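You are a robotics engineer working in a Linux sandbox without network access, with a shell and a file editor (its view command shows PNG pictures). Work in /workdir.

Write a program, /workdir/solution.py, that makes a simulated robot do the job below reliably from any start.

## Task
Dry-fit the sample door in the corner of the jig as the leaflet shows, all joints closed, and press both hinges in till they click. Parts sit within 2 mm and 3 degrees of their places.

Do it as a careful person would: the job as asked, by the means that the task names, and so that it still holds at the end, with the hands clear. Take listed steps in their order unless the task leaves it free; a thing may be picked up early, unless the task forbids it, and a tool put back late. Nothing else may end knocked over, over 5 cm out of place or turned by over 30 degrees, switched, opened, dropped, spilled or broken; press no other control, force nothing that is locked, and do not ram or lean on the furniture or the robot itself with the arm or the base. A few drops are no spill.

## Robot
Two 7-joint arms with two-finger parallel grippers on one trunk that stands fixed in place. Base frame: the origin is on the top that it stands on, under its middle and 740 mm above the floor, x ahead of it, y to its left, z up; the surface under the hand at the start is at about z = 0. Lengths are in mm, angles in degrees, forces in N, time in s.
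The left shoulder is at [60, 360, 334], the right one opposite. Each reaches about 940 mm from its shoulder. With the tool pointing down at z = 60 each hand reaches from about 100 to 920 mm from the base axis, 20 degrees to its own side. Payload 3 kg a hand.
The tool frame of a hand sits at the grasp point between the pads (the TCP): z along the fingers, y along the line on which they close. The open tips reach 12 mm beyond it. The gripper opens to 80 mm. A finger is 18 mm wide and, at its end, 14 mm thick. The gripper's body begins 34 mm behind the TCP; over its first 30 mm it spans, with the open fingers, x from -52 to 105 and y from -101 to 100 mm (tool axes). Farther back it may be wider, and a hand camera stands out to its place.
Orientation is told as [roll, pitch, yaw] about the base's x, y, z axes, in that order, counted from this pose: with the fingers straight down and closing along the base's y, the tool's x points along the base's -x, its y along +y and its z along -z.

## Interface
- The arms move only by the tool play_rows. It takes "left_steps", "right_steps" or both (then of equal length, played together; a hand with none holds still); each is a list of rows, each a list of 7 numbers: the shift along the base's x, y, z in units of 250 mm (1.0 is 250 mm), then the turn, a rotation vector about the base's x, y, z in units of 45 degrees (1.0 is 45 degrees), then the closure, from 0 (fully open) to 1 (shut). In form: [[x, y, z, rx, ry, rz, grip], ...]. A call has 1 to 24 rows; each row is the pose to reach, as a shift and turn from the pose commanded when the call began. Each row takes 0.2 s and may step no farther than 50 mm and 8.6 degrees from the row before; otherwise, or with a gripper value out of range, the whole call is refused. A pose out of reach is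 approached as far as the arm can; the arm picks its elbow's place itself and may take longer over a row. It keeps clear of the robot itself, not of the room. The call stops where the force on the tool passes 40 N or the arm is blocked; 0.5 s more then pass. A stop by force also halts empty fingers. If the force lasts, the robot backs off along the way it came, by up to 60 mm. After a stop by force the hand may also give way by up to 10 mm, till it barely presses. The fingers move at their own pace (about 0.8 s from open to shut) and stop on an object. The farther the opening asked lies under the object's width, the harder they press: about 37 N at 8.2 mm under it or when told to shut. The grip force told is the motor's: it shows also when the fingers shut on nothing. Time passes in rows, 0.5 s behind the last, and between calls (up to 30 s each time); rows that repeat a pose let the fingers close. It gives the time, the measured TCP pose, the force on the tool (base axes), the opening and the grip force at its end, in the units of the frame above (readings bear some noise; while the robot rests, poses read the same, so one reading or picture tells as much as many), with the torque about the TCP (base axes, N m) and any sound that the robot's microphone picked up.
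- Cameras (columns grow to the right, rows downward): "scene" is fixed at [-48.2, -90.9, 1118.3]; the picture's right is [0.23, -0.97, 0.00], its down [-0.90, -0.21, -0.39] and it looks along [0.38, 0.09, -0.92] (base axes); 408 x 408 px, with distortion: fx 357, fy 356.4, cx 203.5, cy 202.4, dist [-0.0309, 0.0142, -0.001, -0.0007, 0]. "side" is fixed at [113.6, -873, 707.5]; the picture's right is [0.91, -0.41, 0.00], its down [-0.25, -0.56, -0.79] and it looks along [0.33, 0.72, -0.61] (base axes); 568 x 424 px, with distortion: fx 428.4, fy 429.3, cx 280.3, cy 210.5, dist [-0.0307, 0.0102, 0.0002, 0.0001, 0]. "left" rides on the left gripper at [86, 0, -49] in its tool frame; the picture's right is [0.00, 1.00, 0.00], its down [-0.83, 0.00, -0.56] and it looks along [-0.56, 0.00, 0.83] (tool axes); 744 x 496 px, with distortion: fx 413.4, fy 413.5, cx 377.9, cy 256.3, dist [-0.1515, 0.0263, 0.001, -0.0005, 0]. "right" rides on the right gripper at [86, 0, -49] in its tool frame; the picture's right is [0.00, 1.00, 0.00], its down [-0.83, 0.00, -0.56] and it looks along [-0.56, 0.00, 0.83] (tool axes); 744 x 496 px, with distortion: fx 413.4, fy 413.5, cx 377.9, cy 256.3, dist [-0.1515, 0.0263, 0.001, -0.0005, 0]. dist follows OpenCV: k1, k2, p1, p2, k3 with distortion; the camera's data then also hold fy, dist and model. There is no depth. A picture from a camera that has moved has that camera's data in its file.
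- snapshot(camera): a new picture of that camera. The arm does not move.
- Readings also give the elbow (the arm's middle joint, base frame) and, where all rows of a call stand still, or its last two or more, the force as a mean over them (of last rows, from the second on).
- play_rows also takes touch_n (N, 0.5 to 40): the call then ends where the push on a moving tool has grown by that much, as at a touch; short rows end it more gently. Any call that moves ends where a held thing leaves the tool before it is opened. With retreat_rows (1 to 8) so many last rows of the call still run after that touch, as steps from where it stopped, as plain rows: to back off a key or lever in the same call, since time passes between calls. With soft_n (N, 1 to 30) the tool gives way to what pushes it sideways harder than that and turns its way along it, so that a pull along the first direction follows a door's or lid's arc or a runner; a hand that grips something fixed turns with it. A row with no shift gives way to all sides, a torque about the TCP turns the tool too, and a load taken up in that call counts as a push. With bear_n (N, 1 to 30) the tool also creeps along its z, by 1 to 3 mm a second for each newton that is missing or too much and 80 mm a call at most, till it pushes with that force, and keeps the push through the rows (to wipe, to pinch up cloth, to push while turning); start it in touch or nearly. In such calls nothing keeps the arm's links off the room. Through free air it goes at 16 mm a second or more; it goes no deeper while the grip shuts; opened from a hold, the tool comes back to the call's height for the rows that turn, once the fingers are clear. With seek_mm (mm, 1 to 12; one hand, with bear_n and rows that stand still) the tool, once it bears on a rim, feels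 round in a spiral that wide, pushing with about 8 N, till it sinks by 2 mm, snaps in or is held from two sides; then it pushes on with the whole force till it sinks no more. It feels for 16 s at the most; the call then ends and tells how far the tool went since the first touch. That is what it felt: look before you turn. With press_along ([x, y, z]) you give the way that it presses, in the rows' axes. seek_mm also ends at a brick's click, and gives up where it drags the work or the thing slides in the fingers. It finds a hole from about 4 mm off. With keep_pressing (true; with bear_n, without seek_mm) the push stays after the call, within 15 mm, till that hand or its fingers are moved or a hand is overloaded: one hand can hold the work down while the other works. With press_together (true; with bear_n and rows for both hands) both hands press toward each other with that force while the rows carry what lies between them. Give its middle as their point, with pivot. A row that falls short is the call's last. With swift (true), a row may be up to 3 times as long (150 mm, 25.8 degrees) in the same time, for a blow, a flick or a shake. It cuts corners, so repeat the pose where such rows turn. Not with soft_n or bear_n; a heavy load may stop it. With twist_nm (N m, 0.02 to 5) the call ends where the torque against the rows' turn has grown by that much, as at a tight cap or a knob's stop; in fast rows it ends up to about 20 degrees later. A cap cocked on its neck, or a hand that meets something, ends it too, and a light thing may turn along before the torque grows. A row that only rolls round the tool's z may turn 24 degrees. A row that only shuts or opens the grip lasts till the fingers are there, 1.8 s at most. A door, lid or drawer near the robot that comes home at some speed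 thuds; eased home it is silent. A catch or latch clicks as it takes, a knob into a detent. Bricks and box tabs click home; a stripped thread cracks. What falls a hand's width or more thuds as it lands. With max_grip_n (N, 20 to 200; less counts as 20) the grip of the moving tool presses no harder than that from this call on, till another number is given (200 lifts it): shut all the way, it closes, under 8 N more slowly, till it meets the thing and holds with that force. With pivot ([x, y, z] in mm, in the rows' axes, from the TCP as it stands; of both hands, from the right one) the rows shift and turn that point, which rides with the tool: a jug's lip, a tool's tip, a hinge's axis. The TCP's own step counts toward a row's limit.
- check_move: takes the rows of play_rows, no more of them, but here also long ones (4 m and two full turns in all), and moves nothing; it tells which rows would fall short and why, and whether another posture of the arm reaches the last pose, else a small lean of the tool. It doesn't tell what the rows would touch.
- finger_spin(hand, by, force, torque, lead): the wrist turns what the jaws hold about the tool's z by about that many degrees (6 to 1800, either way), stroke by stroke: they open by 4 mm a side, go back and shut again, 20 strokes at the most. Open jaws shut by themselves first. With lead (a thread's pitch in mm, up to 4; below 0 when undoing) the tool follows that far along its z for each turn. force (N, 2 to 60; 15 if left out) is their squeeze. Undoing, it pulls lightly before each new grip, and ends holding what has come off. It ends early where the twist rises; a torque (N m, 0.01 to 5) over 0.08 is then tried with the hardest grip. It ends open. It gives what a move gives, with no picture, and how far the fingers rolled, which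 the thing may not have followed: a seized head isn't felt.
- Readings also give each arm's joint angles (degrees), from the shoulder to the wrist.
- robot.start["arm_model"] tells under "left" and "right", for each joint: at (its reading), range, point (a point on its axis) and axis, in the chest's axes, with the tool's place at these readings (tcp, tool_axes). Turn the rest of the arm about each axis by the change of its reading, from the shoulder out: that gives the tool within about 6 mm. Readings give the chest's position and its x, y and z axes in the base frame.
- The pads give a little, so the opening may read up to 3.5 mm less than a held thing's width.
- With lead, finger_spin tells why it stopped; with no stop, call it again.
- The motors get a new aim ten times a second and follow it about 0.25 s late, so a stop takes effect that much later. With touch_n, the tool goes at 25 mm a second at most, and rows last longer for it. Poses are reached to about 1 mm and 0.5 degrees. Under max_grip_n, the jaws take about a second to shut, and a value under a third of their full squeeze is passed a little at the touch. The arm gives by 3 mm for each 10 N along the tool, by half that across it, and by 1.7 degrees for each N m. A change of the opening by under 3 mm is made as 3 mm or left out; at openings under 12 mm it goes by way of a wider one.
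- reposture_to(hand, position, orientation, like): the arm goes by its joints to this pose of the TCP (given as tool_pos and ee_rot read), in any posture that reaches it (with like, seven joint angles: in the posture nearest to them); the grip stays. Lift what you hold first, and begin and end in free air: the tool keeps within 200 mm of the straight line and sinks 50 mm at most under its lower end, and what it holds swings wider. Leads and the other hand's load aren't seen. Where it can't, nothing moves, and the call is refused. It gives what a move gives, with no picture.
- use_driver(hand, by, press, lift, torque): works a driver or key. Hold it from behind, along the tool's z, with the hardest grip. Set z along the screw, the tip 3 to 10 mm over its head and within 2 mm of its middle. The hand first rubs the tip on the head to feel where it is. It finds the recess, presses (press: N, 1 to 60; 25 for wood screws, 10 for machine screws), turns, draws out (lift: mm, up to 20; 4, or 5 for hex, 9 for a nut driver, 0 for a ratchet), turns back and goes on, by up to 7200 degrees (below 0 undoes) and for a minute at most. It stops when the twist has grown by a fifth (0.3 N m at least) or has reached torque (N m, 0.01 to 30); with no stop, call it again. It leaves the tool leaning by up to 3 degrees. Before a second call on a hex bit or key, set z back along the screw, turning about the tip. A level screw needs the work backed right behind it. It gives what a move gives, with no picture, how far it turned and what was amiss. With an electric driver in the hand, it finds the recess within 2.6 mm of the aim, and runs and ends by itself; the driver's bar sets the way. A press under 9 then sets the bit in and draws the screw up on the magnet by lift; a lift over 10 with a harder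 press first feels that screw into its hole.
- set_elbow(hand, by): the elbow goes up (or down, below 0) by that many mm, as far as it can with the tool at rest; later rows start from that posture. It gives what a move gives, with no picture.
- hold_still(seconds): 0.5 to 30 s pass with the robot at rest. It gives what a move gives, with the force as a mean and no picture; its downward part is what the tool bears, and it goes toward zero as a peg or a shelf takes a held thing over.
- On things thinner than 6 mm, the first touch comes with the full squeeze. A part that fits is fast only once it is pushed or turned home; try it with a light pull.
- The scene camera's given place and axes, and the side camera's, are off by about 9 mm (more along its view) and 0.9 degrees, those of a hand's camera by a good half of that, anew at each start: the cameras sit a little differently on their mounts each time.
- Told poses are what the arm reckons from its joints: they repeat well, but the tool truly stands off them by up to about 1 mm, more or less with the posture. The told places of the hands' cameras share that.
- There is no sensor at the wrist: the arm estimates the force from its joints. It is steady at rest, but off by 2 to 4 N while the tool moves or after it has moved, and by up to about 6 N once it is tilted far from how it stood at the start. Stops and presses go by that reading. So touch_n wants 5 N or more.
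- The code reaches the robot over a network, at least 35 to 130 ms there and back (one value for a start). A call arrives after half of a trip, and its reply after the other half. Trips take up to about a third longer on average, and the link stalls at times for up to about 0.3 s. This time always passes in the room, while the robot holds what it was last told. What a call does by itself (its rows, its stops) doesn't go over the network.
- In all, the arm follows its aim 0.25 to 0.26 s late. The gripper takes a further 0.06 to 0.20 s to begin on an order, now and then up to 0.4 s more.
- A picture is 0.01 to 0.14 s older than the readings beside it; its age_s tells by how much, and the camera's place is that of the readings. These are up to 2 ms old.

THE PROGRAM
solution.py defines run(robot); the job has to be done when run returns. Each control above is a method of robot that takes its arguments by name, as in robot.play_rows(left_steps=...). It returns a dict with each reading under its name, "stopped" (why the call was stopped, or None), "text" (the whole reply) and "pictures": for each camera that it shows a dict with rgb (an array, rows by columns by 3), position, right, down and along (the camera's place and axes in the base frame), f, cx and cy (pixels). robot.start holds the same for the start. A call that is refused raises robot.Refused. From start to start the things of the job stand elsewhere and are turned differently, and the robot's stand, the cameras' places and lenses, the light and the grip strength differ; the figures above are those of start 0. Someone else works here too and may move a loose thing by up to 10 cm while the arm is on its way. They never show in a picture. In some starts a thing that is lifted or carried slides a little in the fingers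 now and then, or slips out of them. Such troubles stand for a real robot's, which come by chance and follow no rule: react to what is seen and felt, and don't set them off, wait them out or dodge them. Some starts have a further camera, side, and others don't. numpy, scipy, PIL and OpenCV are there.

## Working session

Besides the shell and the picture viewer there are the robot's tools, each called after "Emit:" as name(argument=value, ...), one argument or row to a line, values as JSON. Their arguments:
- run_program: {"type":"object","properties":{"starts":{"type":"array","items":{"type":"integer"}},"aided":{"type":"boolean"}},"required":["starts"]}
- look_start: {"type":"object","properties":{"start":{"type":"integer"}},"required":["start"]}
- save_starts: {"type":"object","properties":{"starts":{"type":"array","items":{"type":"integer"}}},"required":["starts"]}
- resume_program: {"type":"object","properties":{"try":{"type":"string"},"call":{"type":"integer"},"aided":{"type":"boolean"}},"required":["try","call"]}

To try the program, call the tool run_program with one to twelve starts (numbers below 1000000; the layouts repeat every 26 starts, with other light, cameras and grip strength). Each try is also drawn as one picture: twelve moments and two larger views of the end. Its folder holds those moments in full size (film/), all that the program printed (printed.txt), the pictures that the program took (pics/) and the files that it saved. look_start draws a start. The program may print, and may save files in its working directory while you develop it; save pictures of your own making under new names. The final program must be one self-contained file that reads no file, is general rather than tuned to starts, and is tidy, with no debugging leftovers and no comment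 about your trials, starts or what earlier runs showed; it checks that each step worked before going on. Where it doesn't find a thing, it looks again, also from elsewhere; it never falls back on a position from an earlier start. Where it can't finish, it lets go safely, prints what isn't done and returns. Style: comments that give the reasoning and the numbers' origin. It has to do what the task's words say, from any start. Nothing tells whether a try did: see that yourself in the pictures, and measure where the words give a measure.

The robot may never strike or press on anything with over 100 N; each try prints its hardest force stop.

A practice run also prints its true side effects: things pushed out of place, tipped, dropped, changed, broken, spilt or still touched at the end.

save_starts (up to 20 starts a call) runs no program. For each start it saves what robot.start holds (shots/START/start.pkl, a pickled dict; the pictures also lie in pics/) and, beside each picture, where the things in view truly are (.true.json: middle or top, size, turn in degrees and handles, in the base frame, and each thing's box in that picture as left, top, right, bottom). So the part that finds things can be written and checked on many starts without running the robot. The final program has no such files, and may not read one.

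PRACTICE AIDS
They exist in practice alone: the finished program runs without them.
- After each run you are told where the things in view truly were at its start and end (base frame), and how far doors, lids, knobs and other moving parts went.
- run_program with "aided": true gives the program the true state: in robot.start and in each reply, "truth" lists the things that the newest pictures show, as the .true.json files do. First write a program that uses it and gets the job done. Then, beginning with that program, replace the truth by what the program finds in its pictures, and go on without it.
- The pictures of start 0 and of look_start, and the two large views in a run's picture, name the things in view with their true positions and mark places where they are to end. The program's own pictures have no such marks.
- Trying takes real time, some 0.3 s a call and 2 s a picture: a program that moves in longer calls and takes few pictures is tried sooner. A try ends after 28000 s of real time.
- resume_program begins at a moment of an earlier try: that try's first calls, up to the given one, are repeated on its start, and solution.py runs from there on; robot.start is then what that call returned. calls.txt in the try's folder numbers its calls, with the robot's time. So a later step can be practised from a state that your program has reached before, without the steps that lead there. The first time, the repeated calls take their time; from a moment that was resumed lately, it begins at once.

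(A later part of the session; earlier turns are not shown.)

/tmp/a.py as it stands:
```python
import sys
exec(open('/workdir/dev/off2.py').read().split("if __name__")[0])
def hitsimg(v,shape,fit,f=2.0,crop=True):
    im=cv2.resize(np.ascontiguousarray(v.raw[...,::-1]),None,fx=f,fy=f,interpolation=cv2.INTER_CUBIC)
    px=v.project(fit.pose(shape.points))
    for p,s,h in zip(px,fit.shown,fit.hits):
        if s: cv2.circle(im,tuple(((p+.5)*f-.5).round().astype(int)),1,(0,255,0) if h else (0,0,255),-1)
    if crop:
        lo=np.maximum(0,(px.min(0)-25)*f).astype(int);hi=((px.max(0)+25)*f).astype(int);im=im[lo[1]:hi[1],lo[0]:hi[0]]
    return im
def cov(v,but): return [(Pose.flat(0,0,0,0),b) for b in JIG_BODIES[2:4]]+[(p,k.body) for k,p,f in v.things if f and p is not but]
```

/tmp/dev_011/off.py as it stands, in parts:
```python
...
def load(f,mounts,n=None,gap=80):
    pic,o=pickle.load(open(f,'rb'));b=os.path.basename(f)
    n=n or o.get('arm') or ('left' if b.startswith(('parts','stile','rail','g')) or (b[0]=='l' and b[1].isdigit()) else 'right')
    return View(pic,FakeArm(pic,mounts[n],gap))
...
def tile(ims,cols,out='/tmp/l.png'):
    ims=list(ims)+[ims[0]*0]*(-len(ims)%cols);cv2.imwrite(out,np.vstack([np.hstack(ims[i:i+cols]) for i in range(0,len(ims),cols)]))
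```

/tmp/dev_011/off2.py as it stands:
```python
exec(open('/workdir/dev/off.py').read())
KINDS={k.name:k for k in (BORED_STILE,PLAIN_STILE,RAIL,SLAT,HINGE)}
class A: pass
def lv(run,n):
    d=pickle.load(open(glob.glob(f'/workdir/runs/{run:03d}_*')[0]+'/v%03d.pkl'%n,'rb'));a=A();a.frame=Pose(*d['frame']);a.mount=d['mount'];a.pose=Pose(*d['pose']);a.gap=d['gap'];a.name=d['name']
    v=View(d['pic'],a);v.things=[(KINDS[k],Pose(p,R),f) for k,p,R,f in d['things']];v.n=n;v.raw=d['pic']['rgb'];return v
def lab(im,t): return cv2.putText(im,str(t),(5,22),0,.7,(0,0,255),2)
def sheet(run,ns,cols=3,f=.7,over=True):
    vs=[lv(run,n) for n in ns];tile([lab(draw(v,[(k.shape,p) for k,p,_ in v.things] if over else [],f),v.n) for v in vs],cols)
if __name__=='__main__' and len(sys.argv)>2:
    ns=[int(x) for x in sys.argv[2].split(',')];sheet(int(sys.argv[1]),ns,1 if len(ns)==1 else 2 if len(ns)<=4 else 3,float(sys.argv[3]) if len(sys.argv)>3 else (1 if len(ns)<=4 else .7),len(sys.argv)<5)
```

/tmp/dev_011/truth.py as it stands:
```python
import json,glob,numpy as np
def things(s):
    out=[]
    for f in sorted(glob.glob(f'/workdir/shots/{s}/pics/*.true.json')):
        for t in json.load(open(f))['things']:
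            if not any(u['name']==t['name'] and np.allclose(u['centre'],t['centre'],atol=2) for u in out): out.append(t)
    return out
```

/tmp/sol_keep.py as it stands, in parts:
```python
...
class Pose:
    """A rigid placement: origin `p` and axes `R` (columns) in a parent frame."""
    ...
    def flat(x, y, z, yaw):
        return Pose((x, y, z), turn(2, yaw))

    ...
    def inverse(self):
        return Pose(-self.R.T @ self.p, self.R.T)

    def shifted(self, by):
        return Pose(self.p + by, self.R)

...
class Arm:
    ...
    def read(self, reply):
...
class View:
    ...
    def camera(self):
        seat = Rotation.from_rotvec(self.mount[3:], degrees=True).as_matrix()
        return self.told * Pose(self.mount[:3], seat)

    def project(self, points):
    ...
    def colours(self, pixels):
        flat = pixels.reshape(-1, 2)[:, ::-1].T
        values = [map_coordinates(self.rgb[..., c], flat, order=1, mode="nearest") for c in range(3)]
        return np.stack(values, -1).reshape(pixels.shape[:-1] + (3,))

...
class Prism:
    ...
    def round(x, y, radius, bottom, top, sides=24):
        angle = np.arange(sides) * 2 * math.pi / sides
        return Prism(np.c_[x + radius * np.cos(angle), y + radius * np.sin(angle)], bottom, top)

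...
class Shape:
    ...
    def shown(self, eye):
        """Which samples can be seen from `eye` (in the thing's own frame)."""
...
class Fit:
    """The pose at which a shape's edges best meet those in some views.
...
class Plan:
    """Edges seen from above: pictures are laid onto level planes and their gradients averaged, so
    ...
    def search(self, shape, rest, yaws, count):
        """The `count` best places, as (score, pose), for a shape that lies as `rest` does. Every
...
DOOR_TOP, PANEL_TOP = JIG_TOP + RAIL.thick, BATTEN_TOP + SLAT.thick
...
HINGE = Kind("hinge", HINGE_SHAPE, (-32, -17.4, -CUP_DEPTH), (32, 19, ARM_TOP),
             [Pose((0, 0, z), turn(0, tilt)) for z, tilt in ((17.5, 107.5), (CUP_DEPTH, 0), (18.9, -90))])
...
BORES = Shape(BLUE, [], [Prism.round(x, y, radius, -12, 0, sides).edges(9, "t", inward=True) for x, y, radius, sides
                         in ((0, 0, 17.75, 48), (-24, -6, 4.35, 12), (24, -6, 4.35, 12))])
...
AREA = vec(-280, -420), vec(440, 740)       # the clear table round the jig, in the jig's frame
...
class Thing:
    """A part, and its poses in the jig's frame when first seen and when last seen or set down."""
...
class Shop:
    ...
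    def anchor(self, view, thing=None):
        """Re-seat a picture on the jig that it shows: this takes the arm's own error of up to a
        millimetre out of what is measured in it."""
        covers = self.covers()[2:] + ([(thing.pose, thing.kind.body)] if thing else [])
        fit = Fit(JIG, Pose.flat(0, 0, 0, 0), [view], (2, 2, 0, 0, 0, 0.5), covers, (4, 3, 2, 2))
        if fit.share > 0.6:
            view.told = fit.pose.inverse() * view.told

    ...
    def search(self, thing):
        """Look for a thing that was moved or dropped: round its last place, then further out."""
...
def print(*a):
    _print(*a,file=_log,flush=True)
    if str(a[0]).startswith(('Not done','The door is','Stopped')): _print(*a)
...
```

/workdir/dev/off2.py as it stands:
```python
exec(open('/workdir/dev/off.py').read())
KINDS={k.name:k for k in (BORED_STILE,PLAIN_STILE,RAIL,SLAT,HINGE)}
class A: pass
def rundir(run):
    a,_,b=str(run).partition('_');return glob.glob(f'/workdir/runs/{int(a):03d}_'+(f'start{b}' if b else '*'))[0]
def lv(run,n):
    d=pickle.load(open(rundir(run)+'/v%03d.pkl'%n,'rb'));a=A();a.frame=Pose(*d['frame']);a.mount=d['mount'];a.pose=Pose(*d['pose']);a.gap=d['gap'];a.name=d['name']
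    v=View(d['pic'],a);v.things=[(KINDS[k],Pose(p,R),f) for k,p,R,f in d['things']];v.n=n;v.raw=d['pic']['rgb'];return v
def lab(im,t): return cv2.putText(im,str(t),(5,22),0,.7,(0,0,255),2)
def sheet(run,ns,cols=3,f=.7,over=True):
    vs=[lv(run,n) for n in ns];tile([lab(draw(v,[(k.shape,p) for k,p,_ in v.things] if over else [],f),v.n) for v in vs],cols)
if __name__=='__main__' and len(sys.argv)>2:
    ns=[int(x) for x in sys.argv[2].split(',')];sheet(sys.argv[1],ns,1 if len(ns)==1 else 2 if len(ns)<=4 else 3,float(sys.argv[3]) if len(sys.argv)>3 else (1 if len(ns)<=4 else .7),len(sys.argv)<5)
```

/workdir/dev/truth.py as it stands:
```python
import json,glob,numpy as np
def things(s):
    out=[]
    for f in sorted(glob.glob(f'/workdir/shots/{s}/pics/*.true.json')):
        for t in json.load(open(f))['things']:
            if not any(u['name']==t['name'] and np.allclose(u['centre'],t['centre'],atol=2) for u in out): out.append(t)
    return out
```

```bash
cd /workdir; cat > /tmp/b.py <<'E'
exec(open('/tmp/a.py').read())
ims=[]
for n,seat in ((75,Pose.flat(22,62.7,31,90)),(96,Pose.flat(22.1,243.3,31,90))):
    v=lv('16_63',n);f=Fit(BORES,seat,[v],(3,3,0,0,0,1));print(f.share,f.worst,f.pose.p)
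    ims.append(hitsimg(v,BORES,f,4))
    f=Fit(BORES,seat,[v],(3,3,0,0,0,1),reaches=(3,2,2));print(f.share,f.worst,f.pose.p)
    ims.append(hitsimg(v,BORES,f,4))
W=max(i.shape[1] for i in ims);H=max(i.shape[0] for i in ims);tile([np.pad(i,((0,H-i.shape[0]),(0,W-i.shape[1]),(0,0))) for i in ims],2)
E
python3 /tmp/b.py; python3 dev/off2.py 16_58 94,95,96,97 1 x; cp /tmp/l.png /tmp/l2.png; python3 /tmp/b.py >/dev/null; awk '$2>950 && $2<990' runs/016_start58/calls.txt | tr '\n' ';'
```

```text
0.6944444444444444 0.5416666666666666 [21.88 62.67 31.  ]
0.6944444444444444 0.5416666666666666 [21.88 62.67 31.  ]
0.09722222222222222 0.020833333333333332 [ 19.2  244.94  31.  ]
0.027777777777777776 0.0 [ 21.56 243.54  31.  ]
635 951.8 s reposture_to;636 953.6 s reposture_to;637 955.4 s reposture_to;638 956.5 s play_rows;639 957.9 s play_rows;640 959.5 s play_rows;641 961.0 s play_rows;642 961.8 s play_rows;643 962.8 s play_rows;644 964.7 s reposture_to;645 966.5 s reposture_to;646 968.4 s reposture_to;647 970.2 s reposture_to;648 970.3 s snapshot;649 971.9 s reposture_to;650 973.4 s reposture_to;651 973.5 s snapshot;652 976.8 s reposture_to;653 978.2 s reposture_to;654 979.8 s reposture_to;655 981.3 s reposture_to;656 981.4 s snapshot;657 985.0 s reposture_to;658 986.5 s reposture_to;659 986.6 s snapshot;660 988.2 s reposture_to;661 989.6 s play_rows;662 989.8 s snapshot;
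```

View /tmp/l.png

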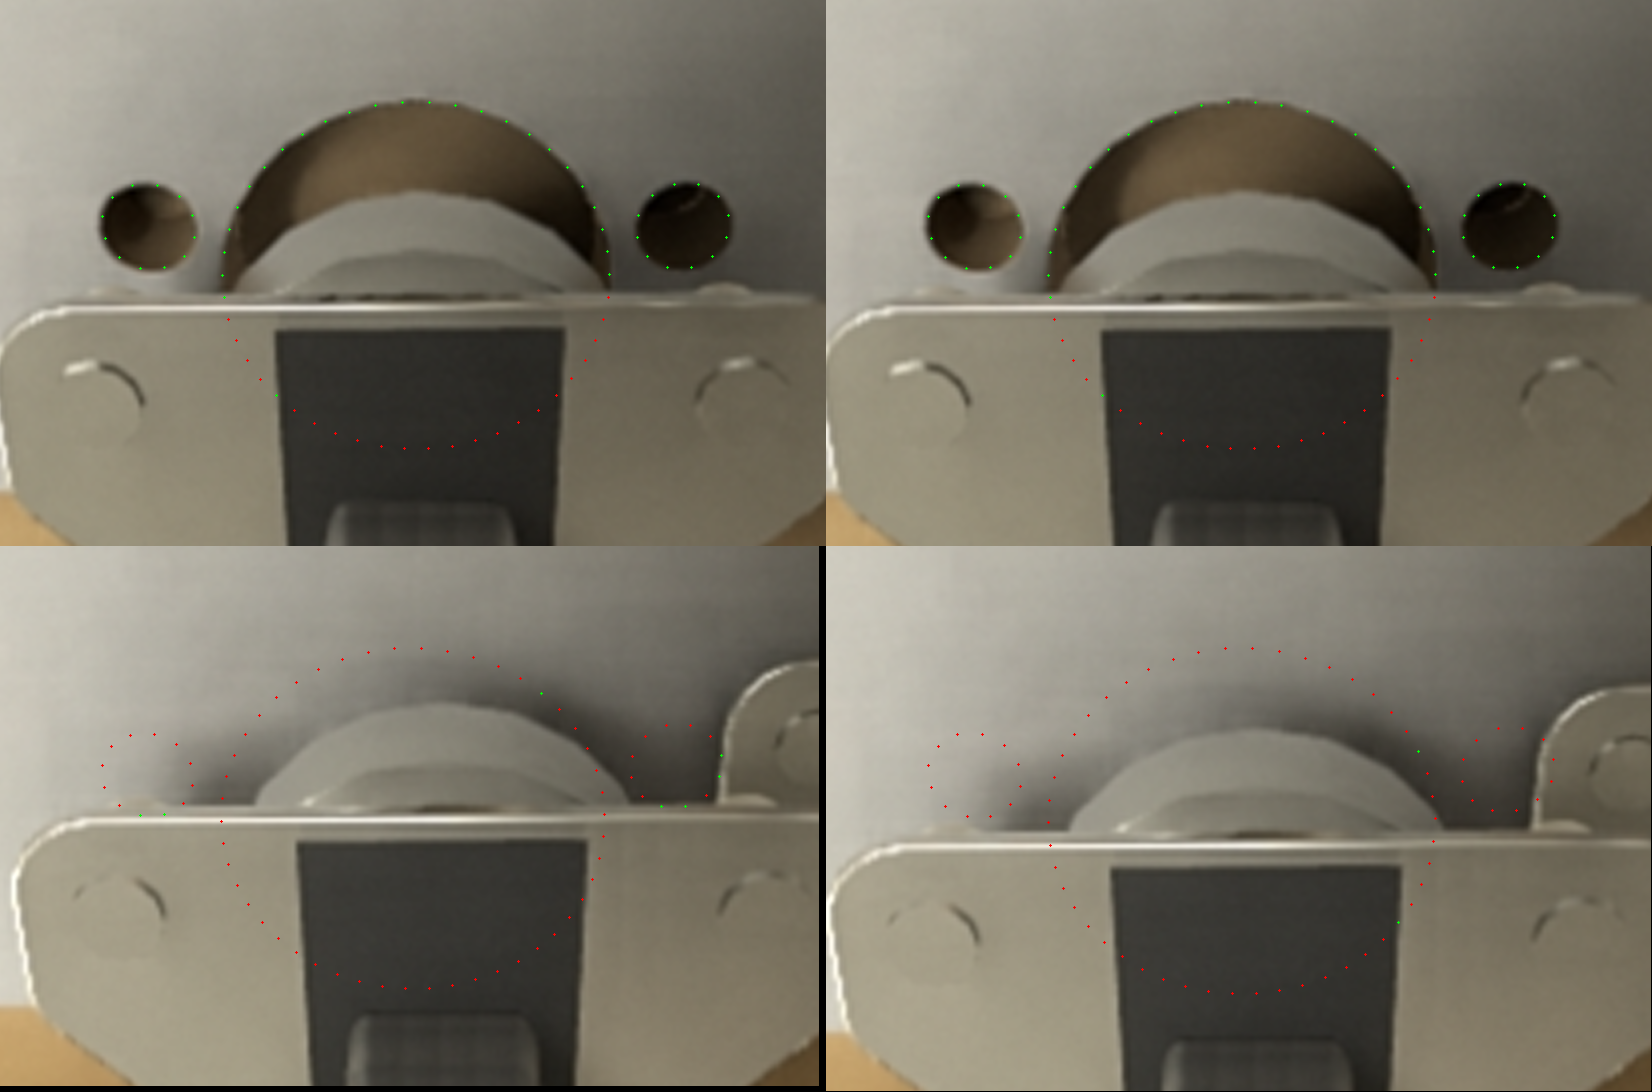

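View /tmp/l2.png

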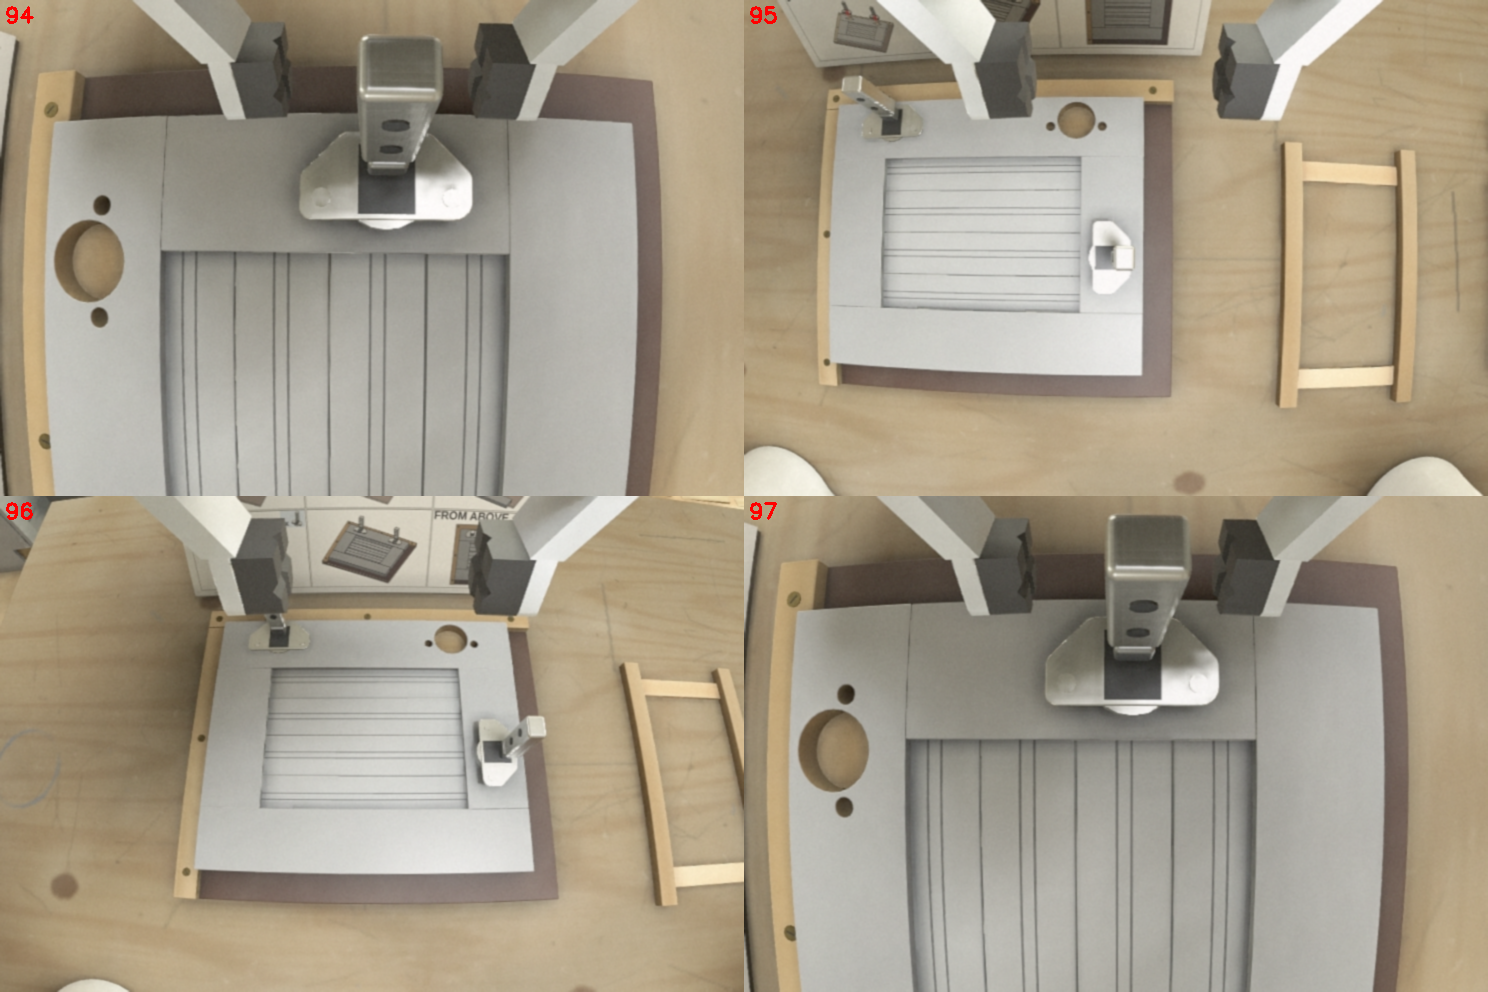

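```bash
cd /workdir; python3 dev/off2.py 16_63 76,77,82,85,86,92,93,94,96 0.7 x; awk '$2>735 && $2<876' runs/016_start63/calls.txt | awk '{printf "%s:%s%s ",$1,$2,substr($4,1,1)}'; echo; grep -c . /dev/null; python3 - <<'E'
exec(open('/tmp/a.py').read())
for n in range(76,97):
    v=lv('16_63',n);print(n,v.arm.name,v.arm.pose.p.round(),round(v.arm.pose.yaw))
E
```

```text
518:736.0p 519:737.4r 520:737.5s 521:739.1r 522:740.6r 523:740.6s 524:742.1r 525:743.6r 526:743.6s 527:747.4r 528:748.8r 529:748.9s 530:750.1r 531:750.2s 532:751.9r 533:752.0s 534:754.2r 535:754.2s 536:758.1r 537:759.9r 538:760.0s 539:761.1r 540:761.2s 541:762.9r 542:764.4r 543:764.5s 544:766.5r 545:768.2r 546:768.2s 547:772.0r 548:772.1s 549:774.1r 550:774.2s 551:778.3r 552:780.8r 553:782.6r 554:784.2r 555:785.9r 556:785.9s 557:789.1r 558:790.7r 559:792.2r 560:792.3s 561:794.3r 562:796.0r 563:797.8r 564:799.1p 565:799.2s 566:800.9p 567:803.1p 568:804.5p 569:806.5p 570:809.1r 571:810.5r 572:812.4p 573:813.8p 574:815.3p 575:816.7p 576:817.5p 577:818.5p 578:820.0r 579:820.1s 580:822.9r 581:824.9r 582:826.6r 583:828.2r 584:829.8r 585:831.2p 586:831.2s 587:832.5p 588:834.6p 589:835.9p 590:837.3p 591:838.8r 592:840.5r 593:842.3r 594:844.1r 595:846.0r 596:846.9p 597:848.3p 598:849.9p 599:851.2p 600:852.0p 601:853.1p 602:854.9r 603:856.7r 604:858.5r 605:860.2r 606:860.3s 607:861.9r 608:863.2p 609:863.3s 610:864.8p 611:866.5p 612:867.9p 613:869.3p 614:870.9r 615:872.5r 616:873.5p 617:873.6s 618:875.8p 
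0
76 left [151. 155. 229.] 0
77 left [ 20. -58. 103.] 90
78 left [-56.  -8. 313.] 0
79 left [  8. -52. 103.] 90
80 left [ 19. -60. 103.] 90
81 left [ 10. 207. 120.] 60
82 left [186. 160. 329.] 0
83 left [ 13. 199. 103.] -120
84 left [  4. 199. 103.] -120
85 left [ 18. 176. 101.] 0
86 left [ 213. -170.  314.] 0
87 left [130. -14. 103.] 0
88 left [ -17. -170.  313.] 0
89 right [-43. 499. 312.] 180
90 right [-14. 606. 103.] 90
91 right [-51. 630.  91.] -97
92 right [152. 198. 119.] -60
93 left [131. 157. 117.] -93
94 left [146. 291. 103.] -90
95 left [150. 292. 177.] -90
96 left [ 10. 243. 117.] 0
```

View /tmp/l.png

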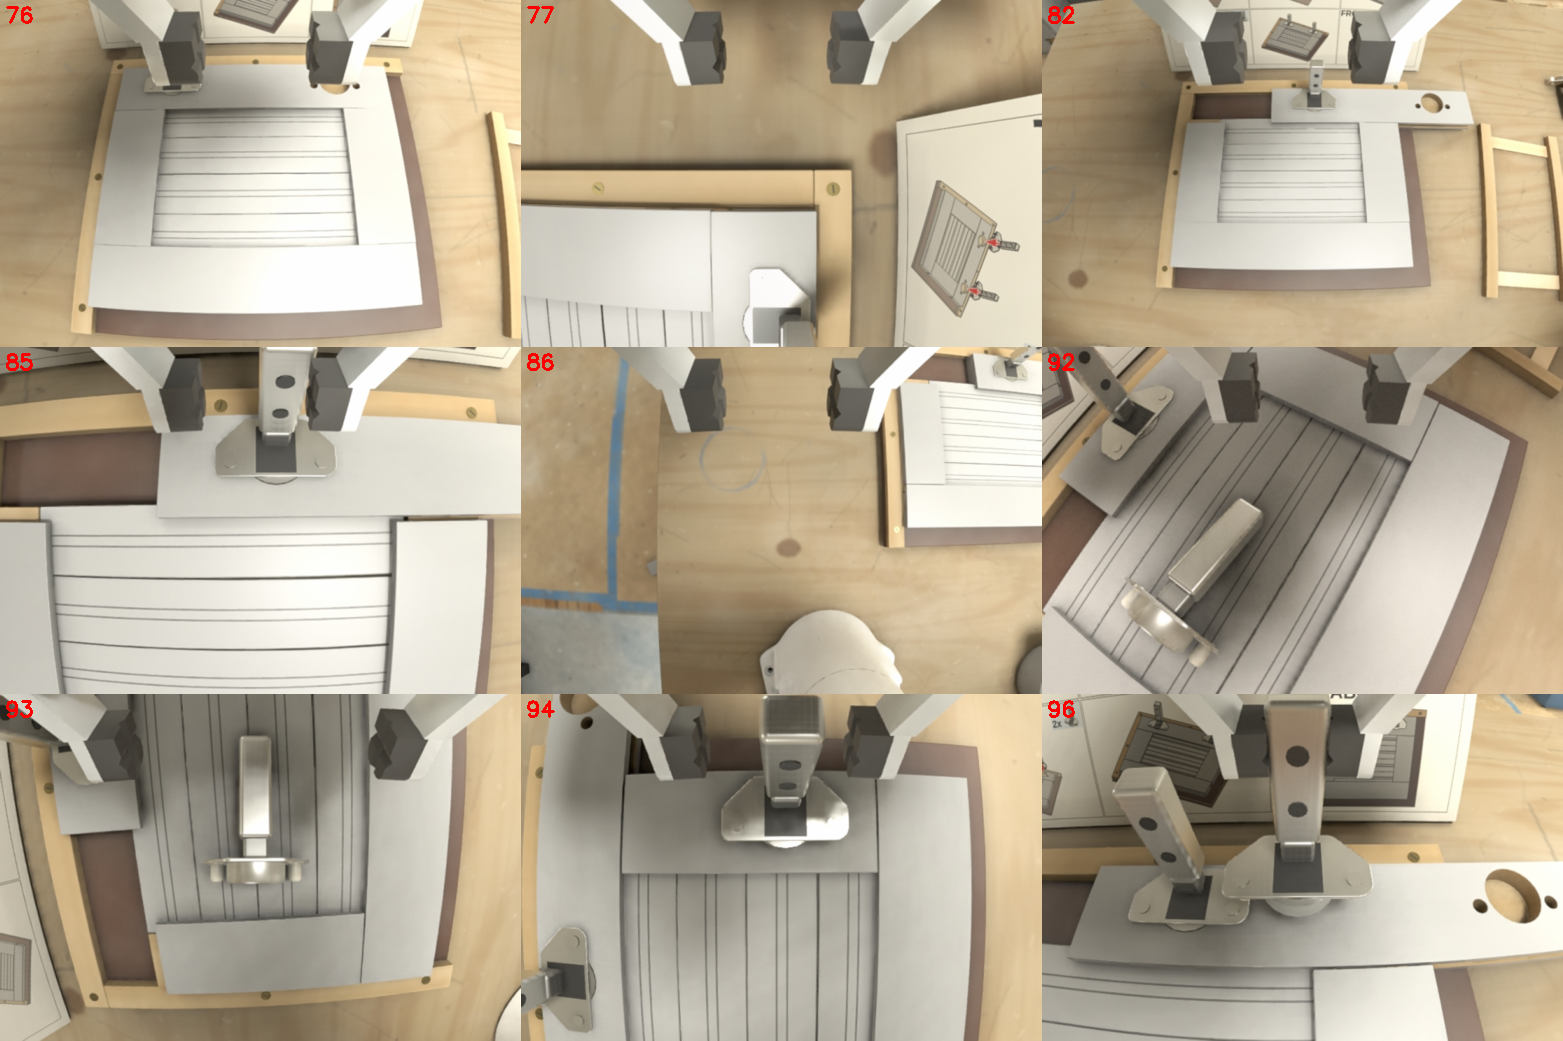

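```bash
cd /workdir; cat > /tmp/b.py <<'E'
exec(open('/tmp/a.py').read())
ims=[]
for r in ('16_63','16_56','16_62'):
    for n in (18,19):
        v=lv(r,n);ims.append(lab(np.ascontiguousarray(v.raw[::-1,::-1,::-1]),r+' %d'%n))
tile(ims,2)
E
python3 /tmp/b.py
```

```text
(no output)
```

View /tmp/l.png

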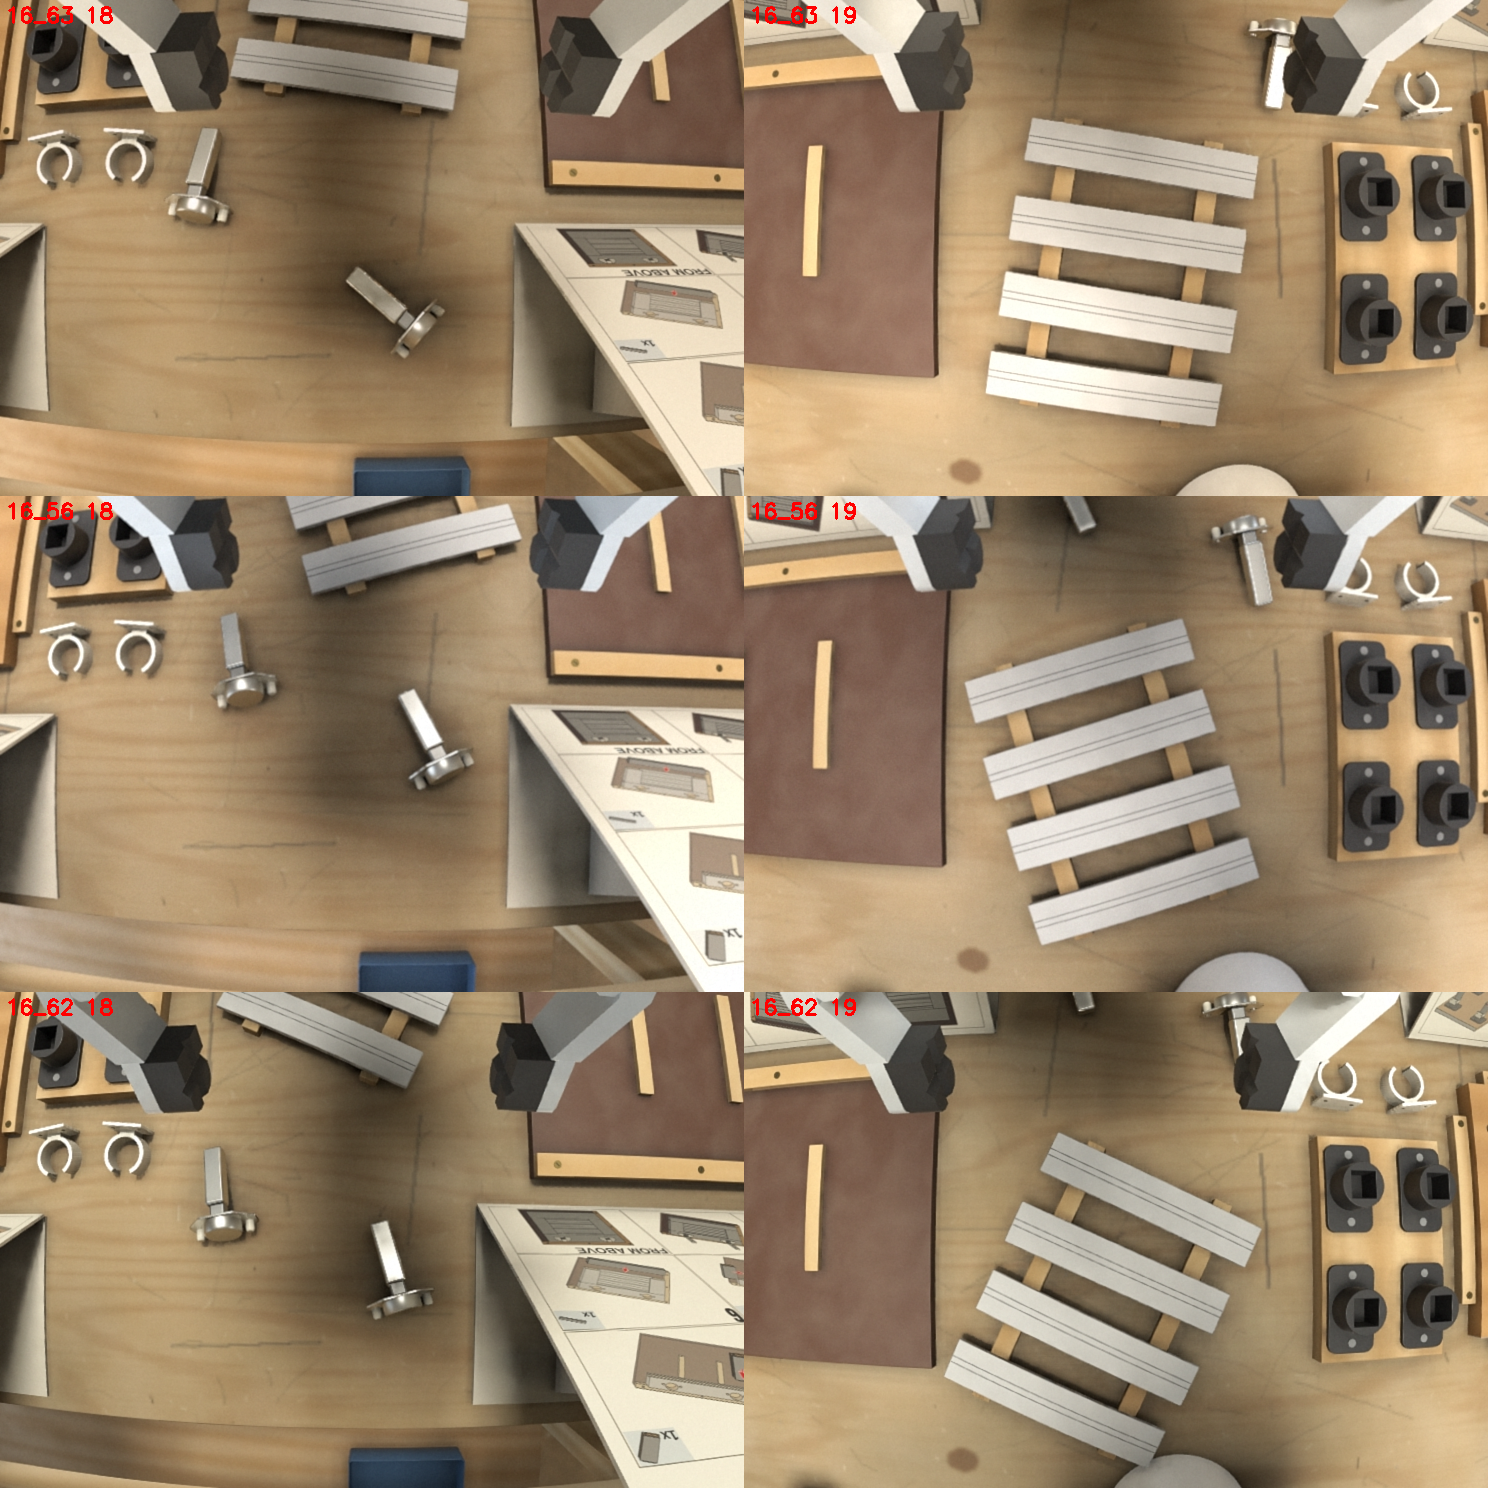

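```bash
cd /workdir; cat > /tmp/b.py <<'E'
exec(open('/tmp/a.py').read());exec(open('/workdir/dev/truth.py').read())
for r in sys.argv[1:]:
    S=int(r.split('_')[1])%26;vs=[lv(r,n) for n in (16,17,18,19)];fr=vs[-1].arm.frame
    tr=[fr.inverse()(np.array(t['centre'])) for t in things(S) if t['name']=='cup hinge']
    plan=Plan(vs,*AREA,2.5);out=[]
    for rest in HINGE.rests:
        for score,pose in plan.search(HINGE.shape,rest,range(0,360,6),8):
            fit=Fit(HINGE.shape,pose,vs,covers=cov(vs[0],None),reaches=(6,4,2))
            d=min(np.linalg.norm((fit.pose((0,0,30))-t)[:2]) for t in tr)
            out.append((score*(fit.share+fit.worst),score,fit.share,fit.worst,d,fit.pose))
    print(r,[t.round() for t in tr])
    for w,s,sh,wo,d,p in sorted(out,key=lambda o:-o[0])[:5]: print('   %.2f score %.2f share %.2f worst %.2f d %.0f'%(w,s,sh,wo,d),p.p.round(),round(p.yaw),round(p.R[2,2],1))
    print('   true:',[('%.2f %.2f %.2f %.2f'%o[:4],round(o[5].R[2,2],1)) for o in out if o[4]<15])
E
python3 /tmp/b.py 16_63 16_56 16_62 16_57
```

```text
16_63 [array([-14., 654.,   9.]), array([-132.,  482.,    9.])]
   0.80 score 0.51 share 0.84 worst 0.72 d 1 [-150.  459.   18.] 140 -0.3
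   0.36 score 0.34 share 0.53 worst 0.50 d 516 [-9. -8. 18.] 84 -0.3
   0.23 score 0.36 share 0.31 worst 0.33 d 636 [271. -10.  12.] -176 1.0
   0.22 score 0.35 share 0.39 worst 0.23 d 5 [-130.  477.   12.] -134 1.0
   0.19 score 0.30 share 0.48 worst 0.14 d 3 [-149.  461.   19.] -39 0.0
   true: [('0.80 0.51 0.84 0.72', np.float64(-0.3)), ('0.17 0.40 0.25 0.18', np.float64(-0.3)), ('0.22 0.35 0.39 0.23', np.float64(1.0)), ('0.19 0.30 0.48 0.14', np.float64(0.0)), ('0.17 0.29 0.34 0.23', np.float64(0.0))]
16_56 [array([ -6., 629.,   9.]), array([-78., 454.,   9.])]
   0.51 score 0.50 share 0.58 worst 0.43 d 1 [-105.  441.   18.] 116 -0.3
   0.30 score 0.35 share 0.48 worst 0.35 d 475 [-9. -8. 18.] 83 -0.3
   0.22 score 0.33 share 0.59 worst 0.08 d 1 [-35. 621.  18.] 104 -0.3
   0.22 score 0.32 share 0.38 worst 0.30 d 5 [-101.  442.   19.] -68 0.0
   0.19 score 0.36 share 0.29 worst 0.23 d 580 [271. -10.  12.] -175 1.0
   true: [('0.51 0.50 0.58 0.43', np.float64(-0.3)), ('0.22 0.33 0.59 0.08', np.float64(-0.3)), ('0.22 0.32 0.38 0.30', np.float64(0.0))]
16_62 [array([-108.,  471.,    9.]), array([-38., 633.,   9.])]
   0.46 score 0.53 share 0.55 worst 0.33 d 2 [-136.  462.   18.] 104 -0.3
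   0.28 score 0.37 share 0.46 worst 0.28 d 2 [-135.  463.   19.] -74 0.0
   0.22 score 0.36 share 0.33 worst 0.26 d 299 [205. 458.  12.] 61 1.0
   0.19 score 0.42 share 0.28 worst 0.18 d 18 [-125.  478.   12.] 175 1.0
   0.19 score 0.36 share 0.30 worst 0.23 d 14 [-65. 615.  18.] 96 -0.3
   true: [('0.46 0.53 0.55 0.33', np.float64(-0.3)), ('0.19 0.36 0.30 0.23', np.float64(-0.3)), ('0.28 0.37 0.46 0.28', np.float64(0.0)), ('0.12 0.26 0.31 0.16', np.float64(0.0))]
16_57 [array([-90., 577.,   9.]), array([-125.,  448.,    9.])]
   1.06 score 0.61 share 0.88 worst 0.86 d 1 [-110.  473.   18.] -29 -0.3
   0.43 score 0.46 share 0.57 worst 0.37 d 2 [-115.  558.   18.] 126 -0.3
   0.31 score 0.40 share 0.44 worst 0.34 d 9 [-117.  453.   12.] -115 1.0
   0.23 score 0.36 share 0.33 worst 0.30 d 482 [-11.  -6.  18.] 76 -0.3
   0.17 score 0.35 share 0.26 worst 0.23 d 605 [272.  -8.  12.] -178 1.0
   true: [('1.06 0.61 0.88 0.86', np.float64(-0.3)), ('0.43 0.46 0.57 0.37', np.float64(-0.3)), ('0.31 0.40 0.44 0.34', np.float64(1.0)), ('0.13 0.27 0.47 0.00', np.float64(0.0))]
```

```bash
cd /workdir; cat > /tmp/b.py <<'E'
exec(open('/tmp/a.py').read());exec(open('/workdir/dev/truth.py').read())
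ims=[]
for r in sys.argv[1:]:
    S=int(r.split('_')[1])%26;vs=[lv(r,n) for n in (18,19)];fr=vs[-1].arm.frame
    for t in things(S):
        if t['name']!='cup hinge': continue
        rest=HINGE.rests[0 if t['tilt']>100 else 1];p=Pose.flat(0,0,0,t['yaw'])*rest;p=fr.inverse()*p.shifted((t['centre']-p((0,.8,30)))*(1,1,0))
        o=[]
        for v in vs:
            f=Fit(HINGE.shape,p,[v],reaches=(4,3,2));o.append('n%d s%.2f w%.2f %s %.1f'%(f.shown.sum(),f.share,f.worst,(f.pose.p-p.p).round(1),f.pose.yaw-p.yaw))
            if v.n==18: ims.append(cv2.resize(hitsimg(v,HINGE.shape,f,3),(380,380)))
        print(r,p.p.round(),round(p.yaw),o)
tile(ims,4)
E
python3 /tmp/b.py 16_63 16_56 16_62 16_57
```

```text
16_63 [-43. 658.  17.] 83 ['n99 s0.66 w0.59 [ 0.2 -1.2  0. ] -1.0', 'n62 s0.66 w0.33 [ 0.8 -0.3  0. ] 0.7']
16_63 [-151.  460.   17.] 140 ['n108 s0.83 w0.69 [ 0.4 -0.9  0. ] 0.3', 'n0 s0.00 w0.00 [0. 0. 0.] 0.0']
16_56 [-34. 621.  17.] 105 ['n105 s0.63 w0.56 [-0.4 -0.7  0. ] -0.9', 'n121 s0.60 w0.43 [-1.7 -0.8  0. ] -0.2']
16_56 [-105.  442.   17.] 115 ['n110 s0.63 w0.45 [-0.4 -0.7  0. ] 1.2', 'n20 s0.80 w0.80 [-5.   0.6  0. ] -1.8']
16_62 [-136.  463.   17.] 105 ['n107 s0.63 w0.47 [-0.3 -0.2  0. ] 1.3', 'n15 s0.60 w0.80 [2.4 5.5 0. ] -4.7']
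16_62 [-66. 627.  17.] 101 ['n111 s0.64 w0.50 [-1.2 -0.8  0. ] -0.7', 'n55 s0.58 w0.38 [-1.7 -0.5  0. ] 1.1']
16_57 [-113.  560.   17.] 125 ['n110 s0.62 w0.47 [-1.5 -1.6  0. ] 0.8', 'n13 s0.60 w0.92 [-1.4 -4.2  0. ] 1.2']
16_57 [-111.  473.   17.] -30 ['n113 s0.88 w0.86 [ 0.3 -0.1  0. ] 0.8', 'n0 s0.00 w0.00 [0. 0. 0.] 0.0']
```

View /tmp/l.png

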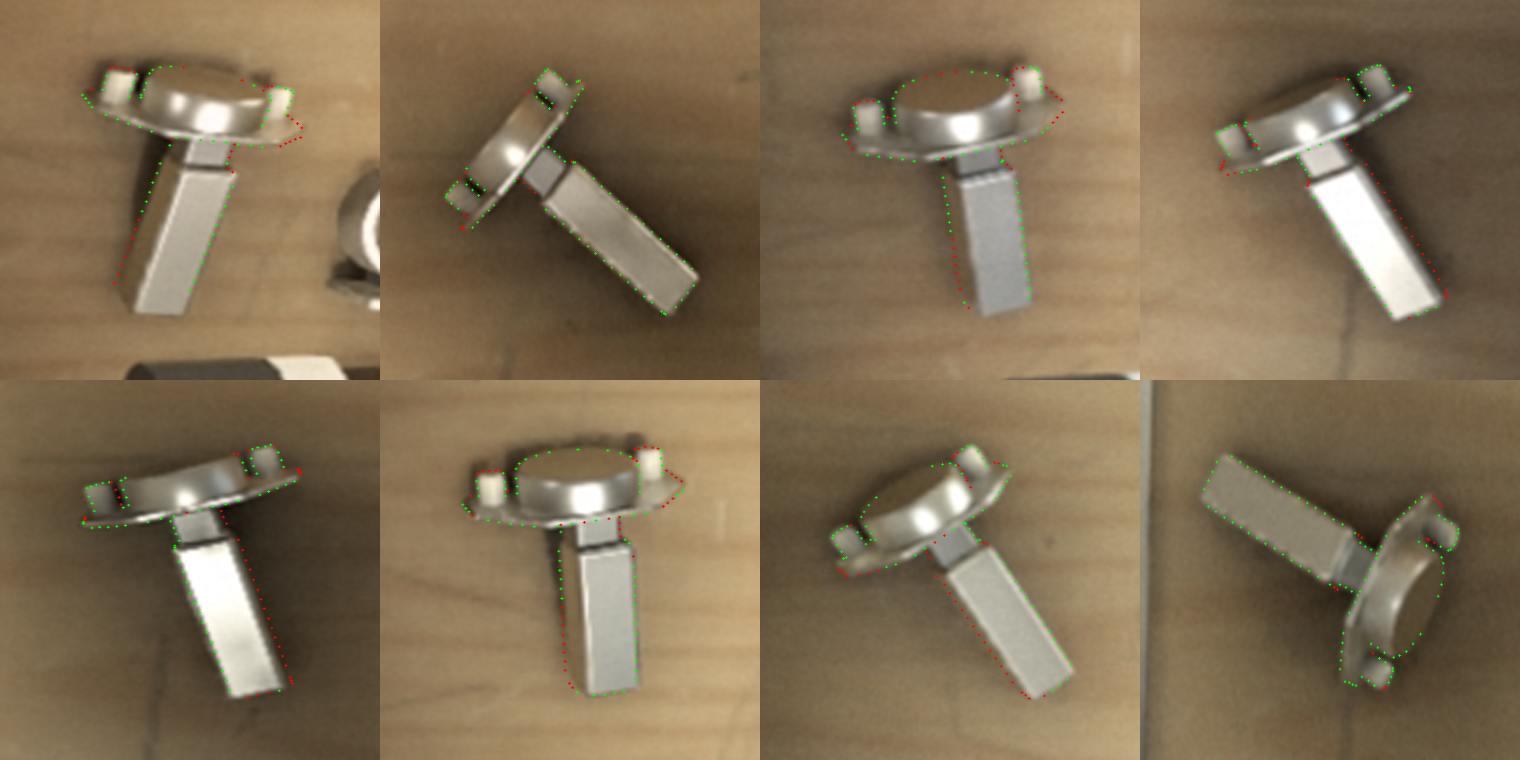

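```bash
cd /workdir; ls shots/3/pics start0/pics; python3 - <<'E'
import json,glob
d=json.load(open(glob.glob('/workdir/shots/3/pics/*scene*.true.json')[0]))
print(type(d), d.keys() if isinstance(d,dict) else len(d))
L=d if isinstance(d,list) else [v for v in d.values() if isinstance(v,list)][0]
seen=set()
for t in L:
    if t['name'] not in seen and any(w in t['name'] for w in ('slat','stile','rail','jig','hinge','place')): seen.add(t['name']);print(t)
E
```

```text
shots/3/pics:
000_left.json
000_left.png
000_left.true.json
000_right.json
000_right.png
000_right.true.json
000_scene.json
000_scene.png
000_scene.true.json
000_side.json
000_side.png
000_side.true.json

start0/pics:
000_left.json
000_left.png
000_right.json
000_right.png
000_scene.json
000_scene.png
000_side.json
000_side.png
<class 'dict'> dict_keys(['time_s', 'things'])
{'name': 'bored stile', 'centre': [356.0, 350.0, 10.0], 'size': [305.0, 57.0, 19.0], 'yaw': -1.0, 'tilt': 0, 'foot_top_z': [0.0, 19.0], 'box': [142, 138, 183, 221]}
{'name': 'door rail', 'centre': [286.0, 544.0, 10.0], 'size': [161.0, 57.0, 19.0], 'yaw': 4.0, 'tilt': 0, 'foot_top_z': [0.0, 19.0], 'box': [93, 163, 120, 206]}
{'name': 'plain stile', 'centre': [367.0, 447.0, 10.0], 'size': [305.0, 57.0, 19.0], 'yaw': -3.0, 'tilt': 0, 'foot_top_z': [0.0, 19.0], 'box': [116, 132, 160, 211]}
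{'name': 'beaded slat', 'centre': [198.0, -204.0, 15.0], 'size': [209.0, 40.0, 6.0], 'yaw': -106.0, 'tilt': 0, 'foot_top_z': [12.0, 18.0], 'box': [275, 240, 335, 282]}
{'name': 'cup hinge', 'centre': [514.0, -256.0, 9.0], 'size': [64.0, 36.0, 83.0], 'yaw': -44.0, 'tilt': 107, 'foot_top_z': [-20.0, 38.0], 'box': [324, 165, 345, 190]}
{'name': 'slat rest', 'centre': [299.0, -233.0, 6.0], 'size': [148.0, 264.0, 12.0], 'yaw': -106.0, 'tilt': 0, 'foot_top_z': [0.0, 12.0], 'box': [281, 192, 354, 279]}
```

View /workdir/runs/016_start57/film.png

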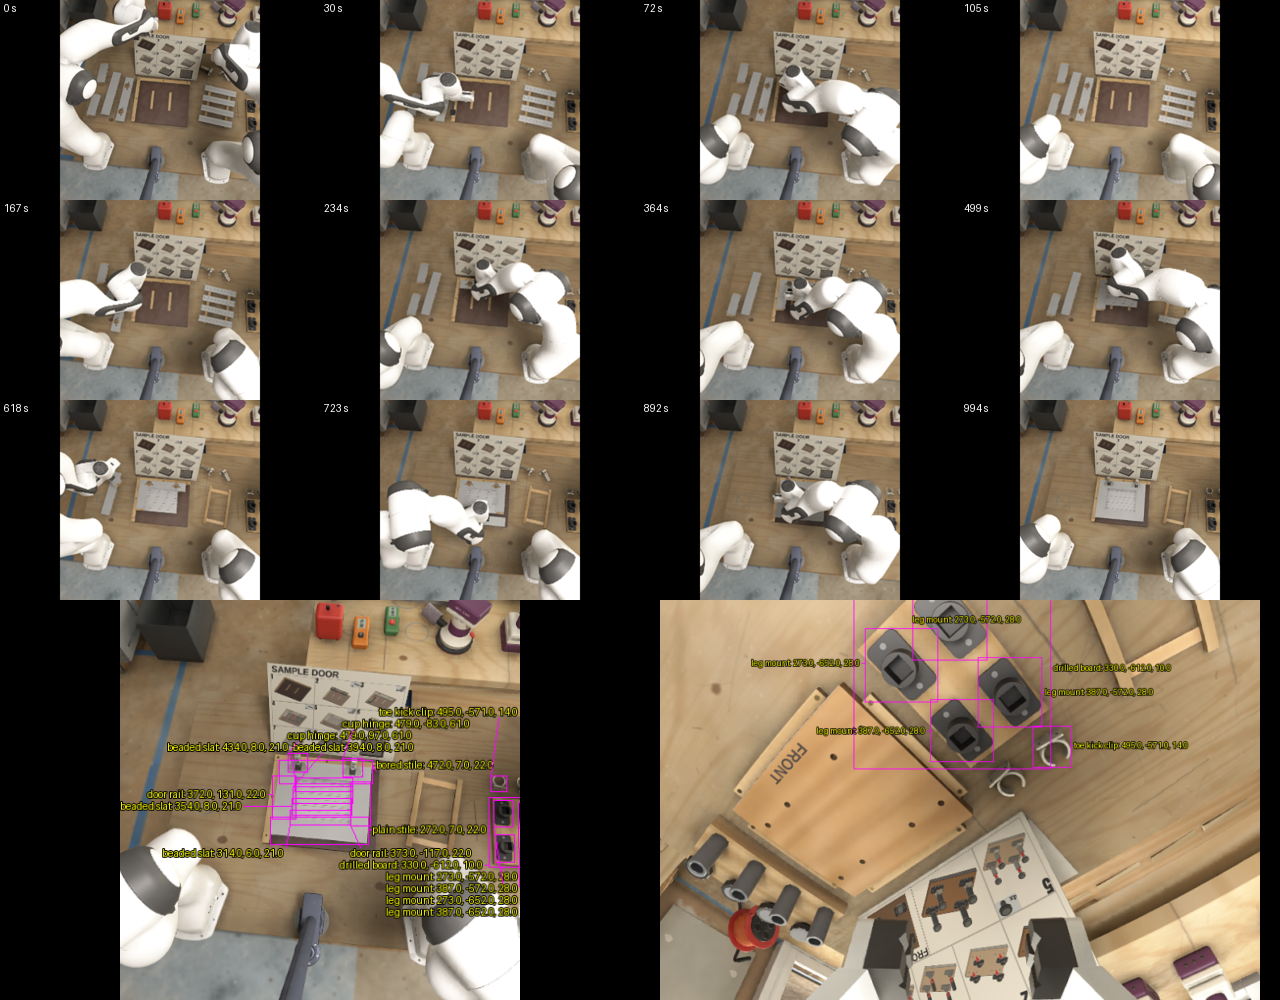

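```bash
cd /workdir; cat > /tmp/b.py <<'E'
exec(open('/tmp/a.py').read())
class Sh(Shop):
    def __init__(s,v): s.fitted=[];s.loose=[];[(s.fitted if f else s.loose).append(Thing(k,p)) for k,p,f in v.things]
for r in sys.argv[1:]:
    out=[]
    for f in sorted(glob.glob(rundir(r)+'/v*.pkl')):
        n=int(f[-7:-4])
        if n<40: continue
        v=lv(r,n);nf=sum(t[2] for t in v.things)
        if nf<4 or not(abs(v.camera.p[2]-300)<8 and np.linalg.norm(v.camera.p[:2]-(130,155))<100): continue
        Sh(v).anchor(v)
        xs=np.arange(60,195,.1);P=np.array([[(x,y,PANEL_TOP) for y in range(110,200,3)] for x in xs])
        g=v.colours(v.project(P)).mean((1,2));g=g-np.convolve(np.pad(g,20,'edge'),np.ones(41)/41,'valid')
        o=[]
        for c in (68.5,108.5,148.5)[:min(3,nf-2)]:
            sh=np.arange(-3,3,.1);sc=[np.interp(c+s+np.array([-2.5,2.5]),xs,g).sum() for s in sh];o.append(sh[np.argmin(sc)])
        out.append('%d:%.1f'%(nf,np.median(o)))
    print(r,*out)
E
python3 /tmp/b.py 16_52 16_53 16_54 16_57 16_58 16_59 16_61 16_63
```

```text
16_52 4:-0.8 5:-0.8 6:-0.9 7:-1.1 8:-0.6 8:-0.7 9:-0.7 10:-0.6
16_53 4:-1.0 5:-0.9 6:-1.5 7:-1.7 8:-1.1 9:-1.5 10:-1.1
16_54 4:0.1 8:-1.3 10:-1.3 10:-0.5
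16_57 4:-0.0 5:-0.1 6:-1.2 7:-1.5 8:-1.5 9:-1.3 10:-0.7
16_58 4:-0.7 5:0.3 6:-0.9 7:-0.2 8:-1.6 9:-1.5 10:-1.6 10:-1.4
16_59 4:-1.0 5:-1.0 6:-1.9 7:-1.4 8:-1.8 9:-1.8 10:-1.6 10:-1.5 10:-1.6
16_61 4:-2.0 5:-1.2 6:-1.1 7:-1.5 8:-1.2 9:-1.6 10:-1.5
16_63 4:-0.4 5:-0.2 6:-0.9 7:-1.0 8:-0.9 9:-1.1 9:-0.5 8:-0.4 9:-0.4 9:-0.2 9:2.0 9:-0.3
```

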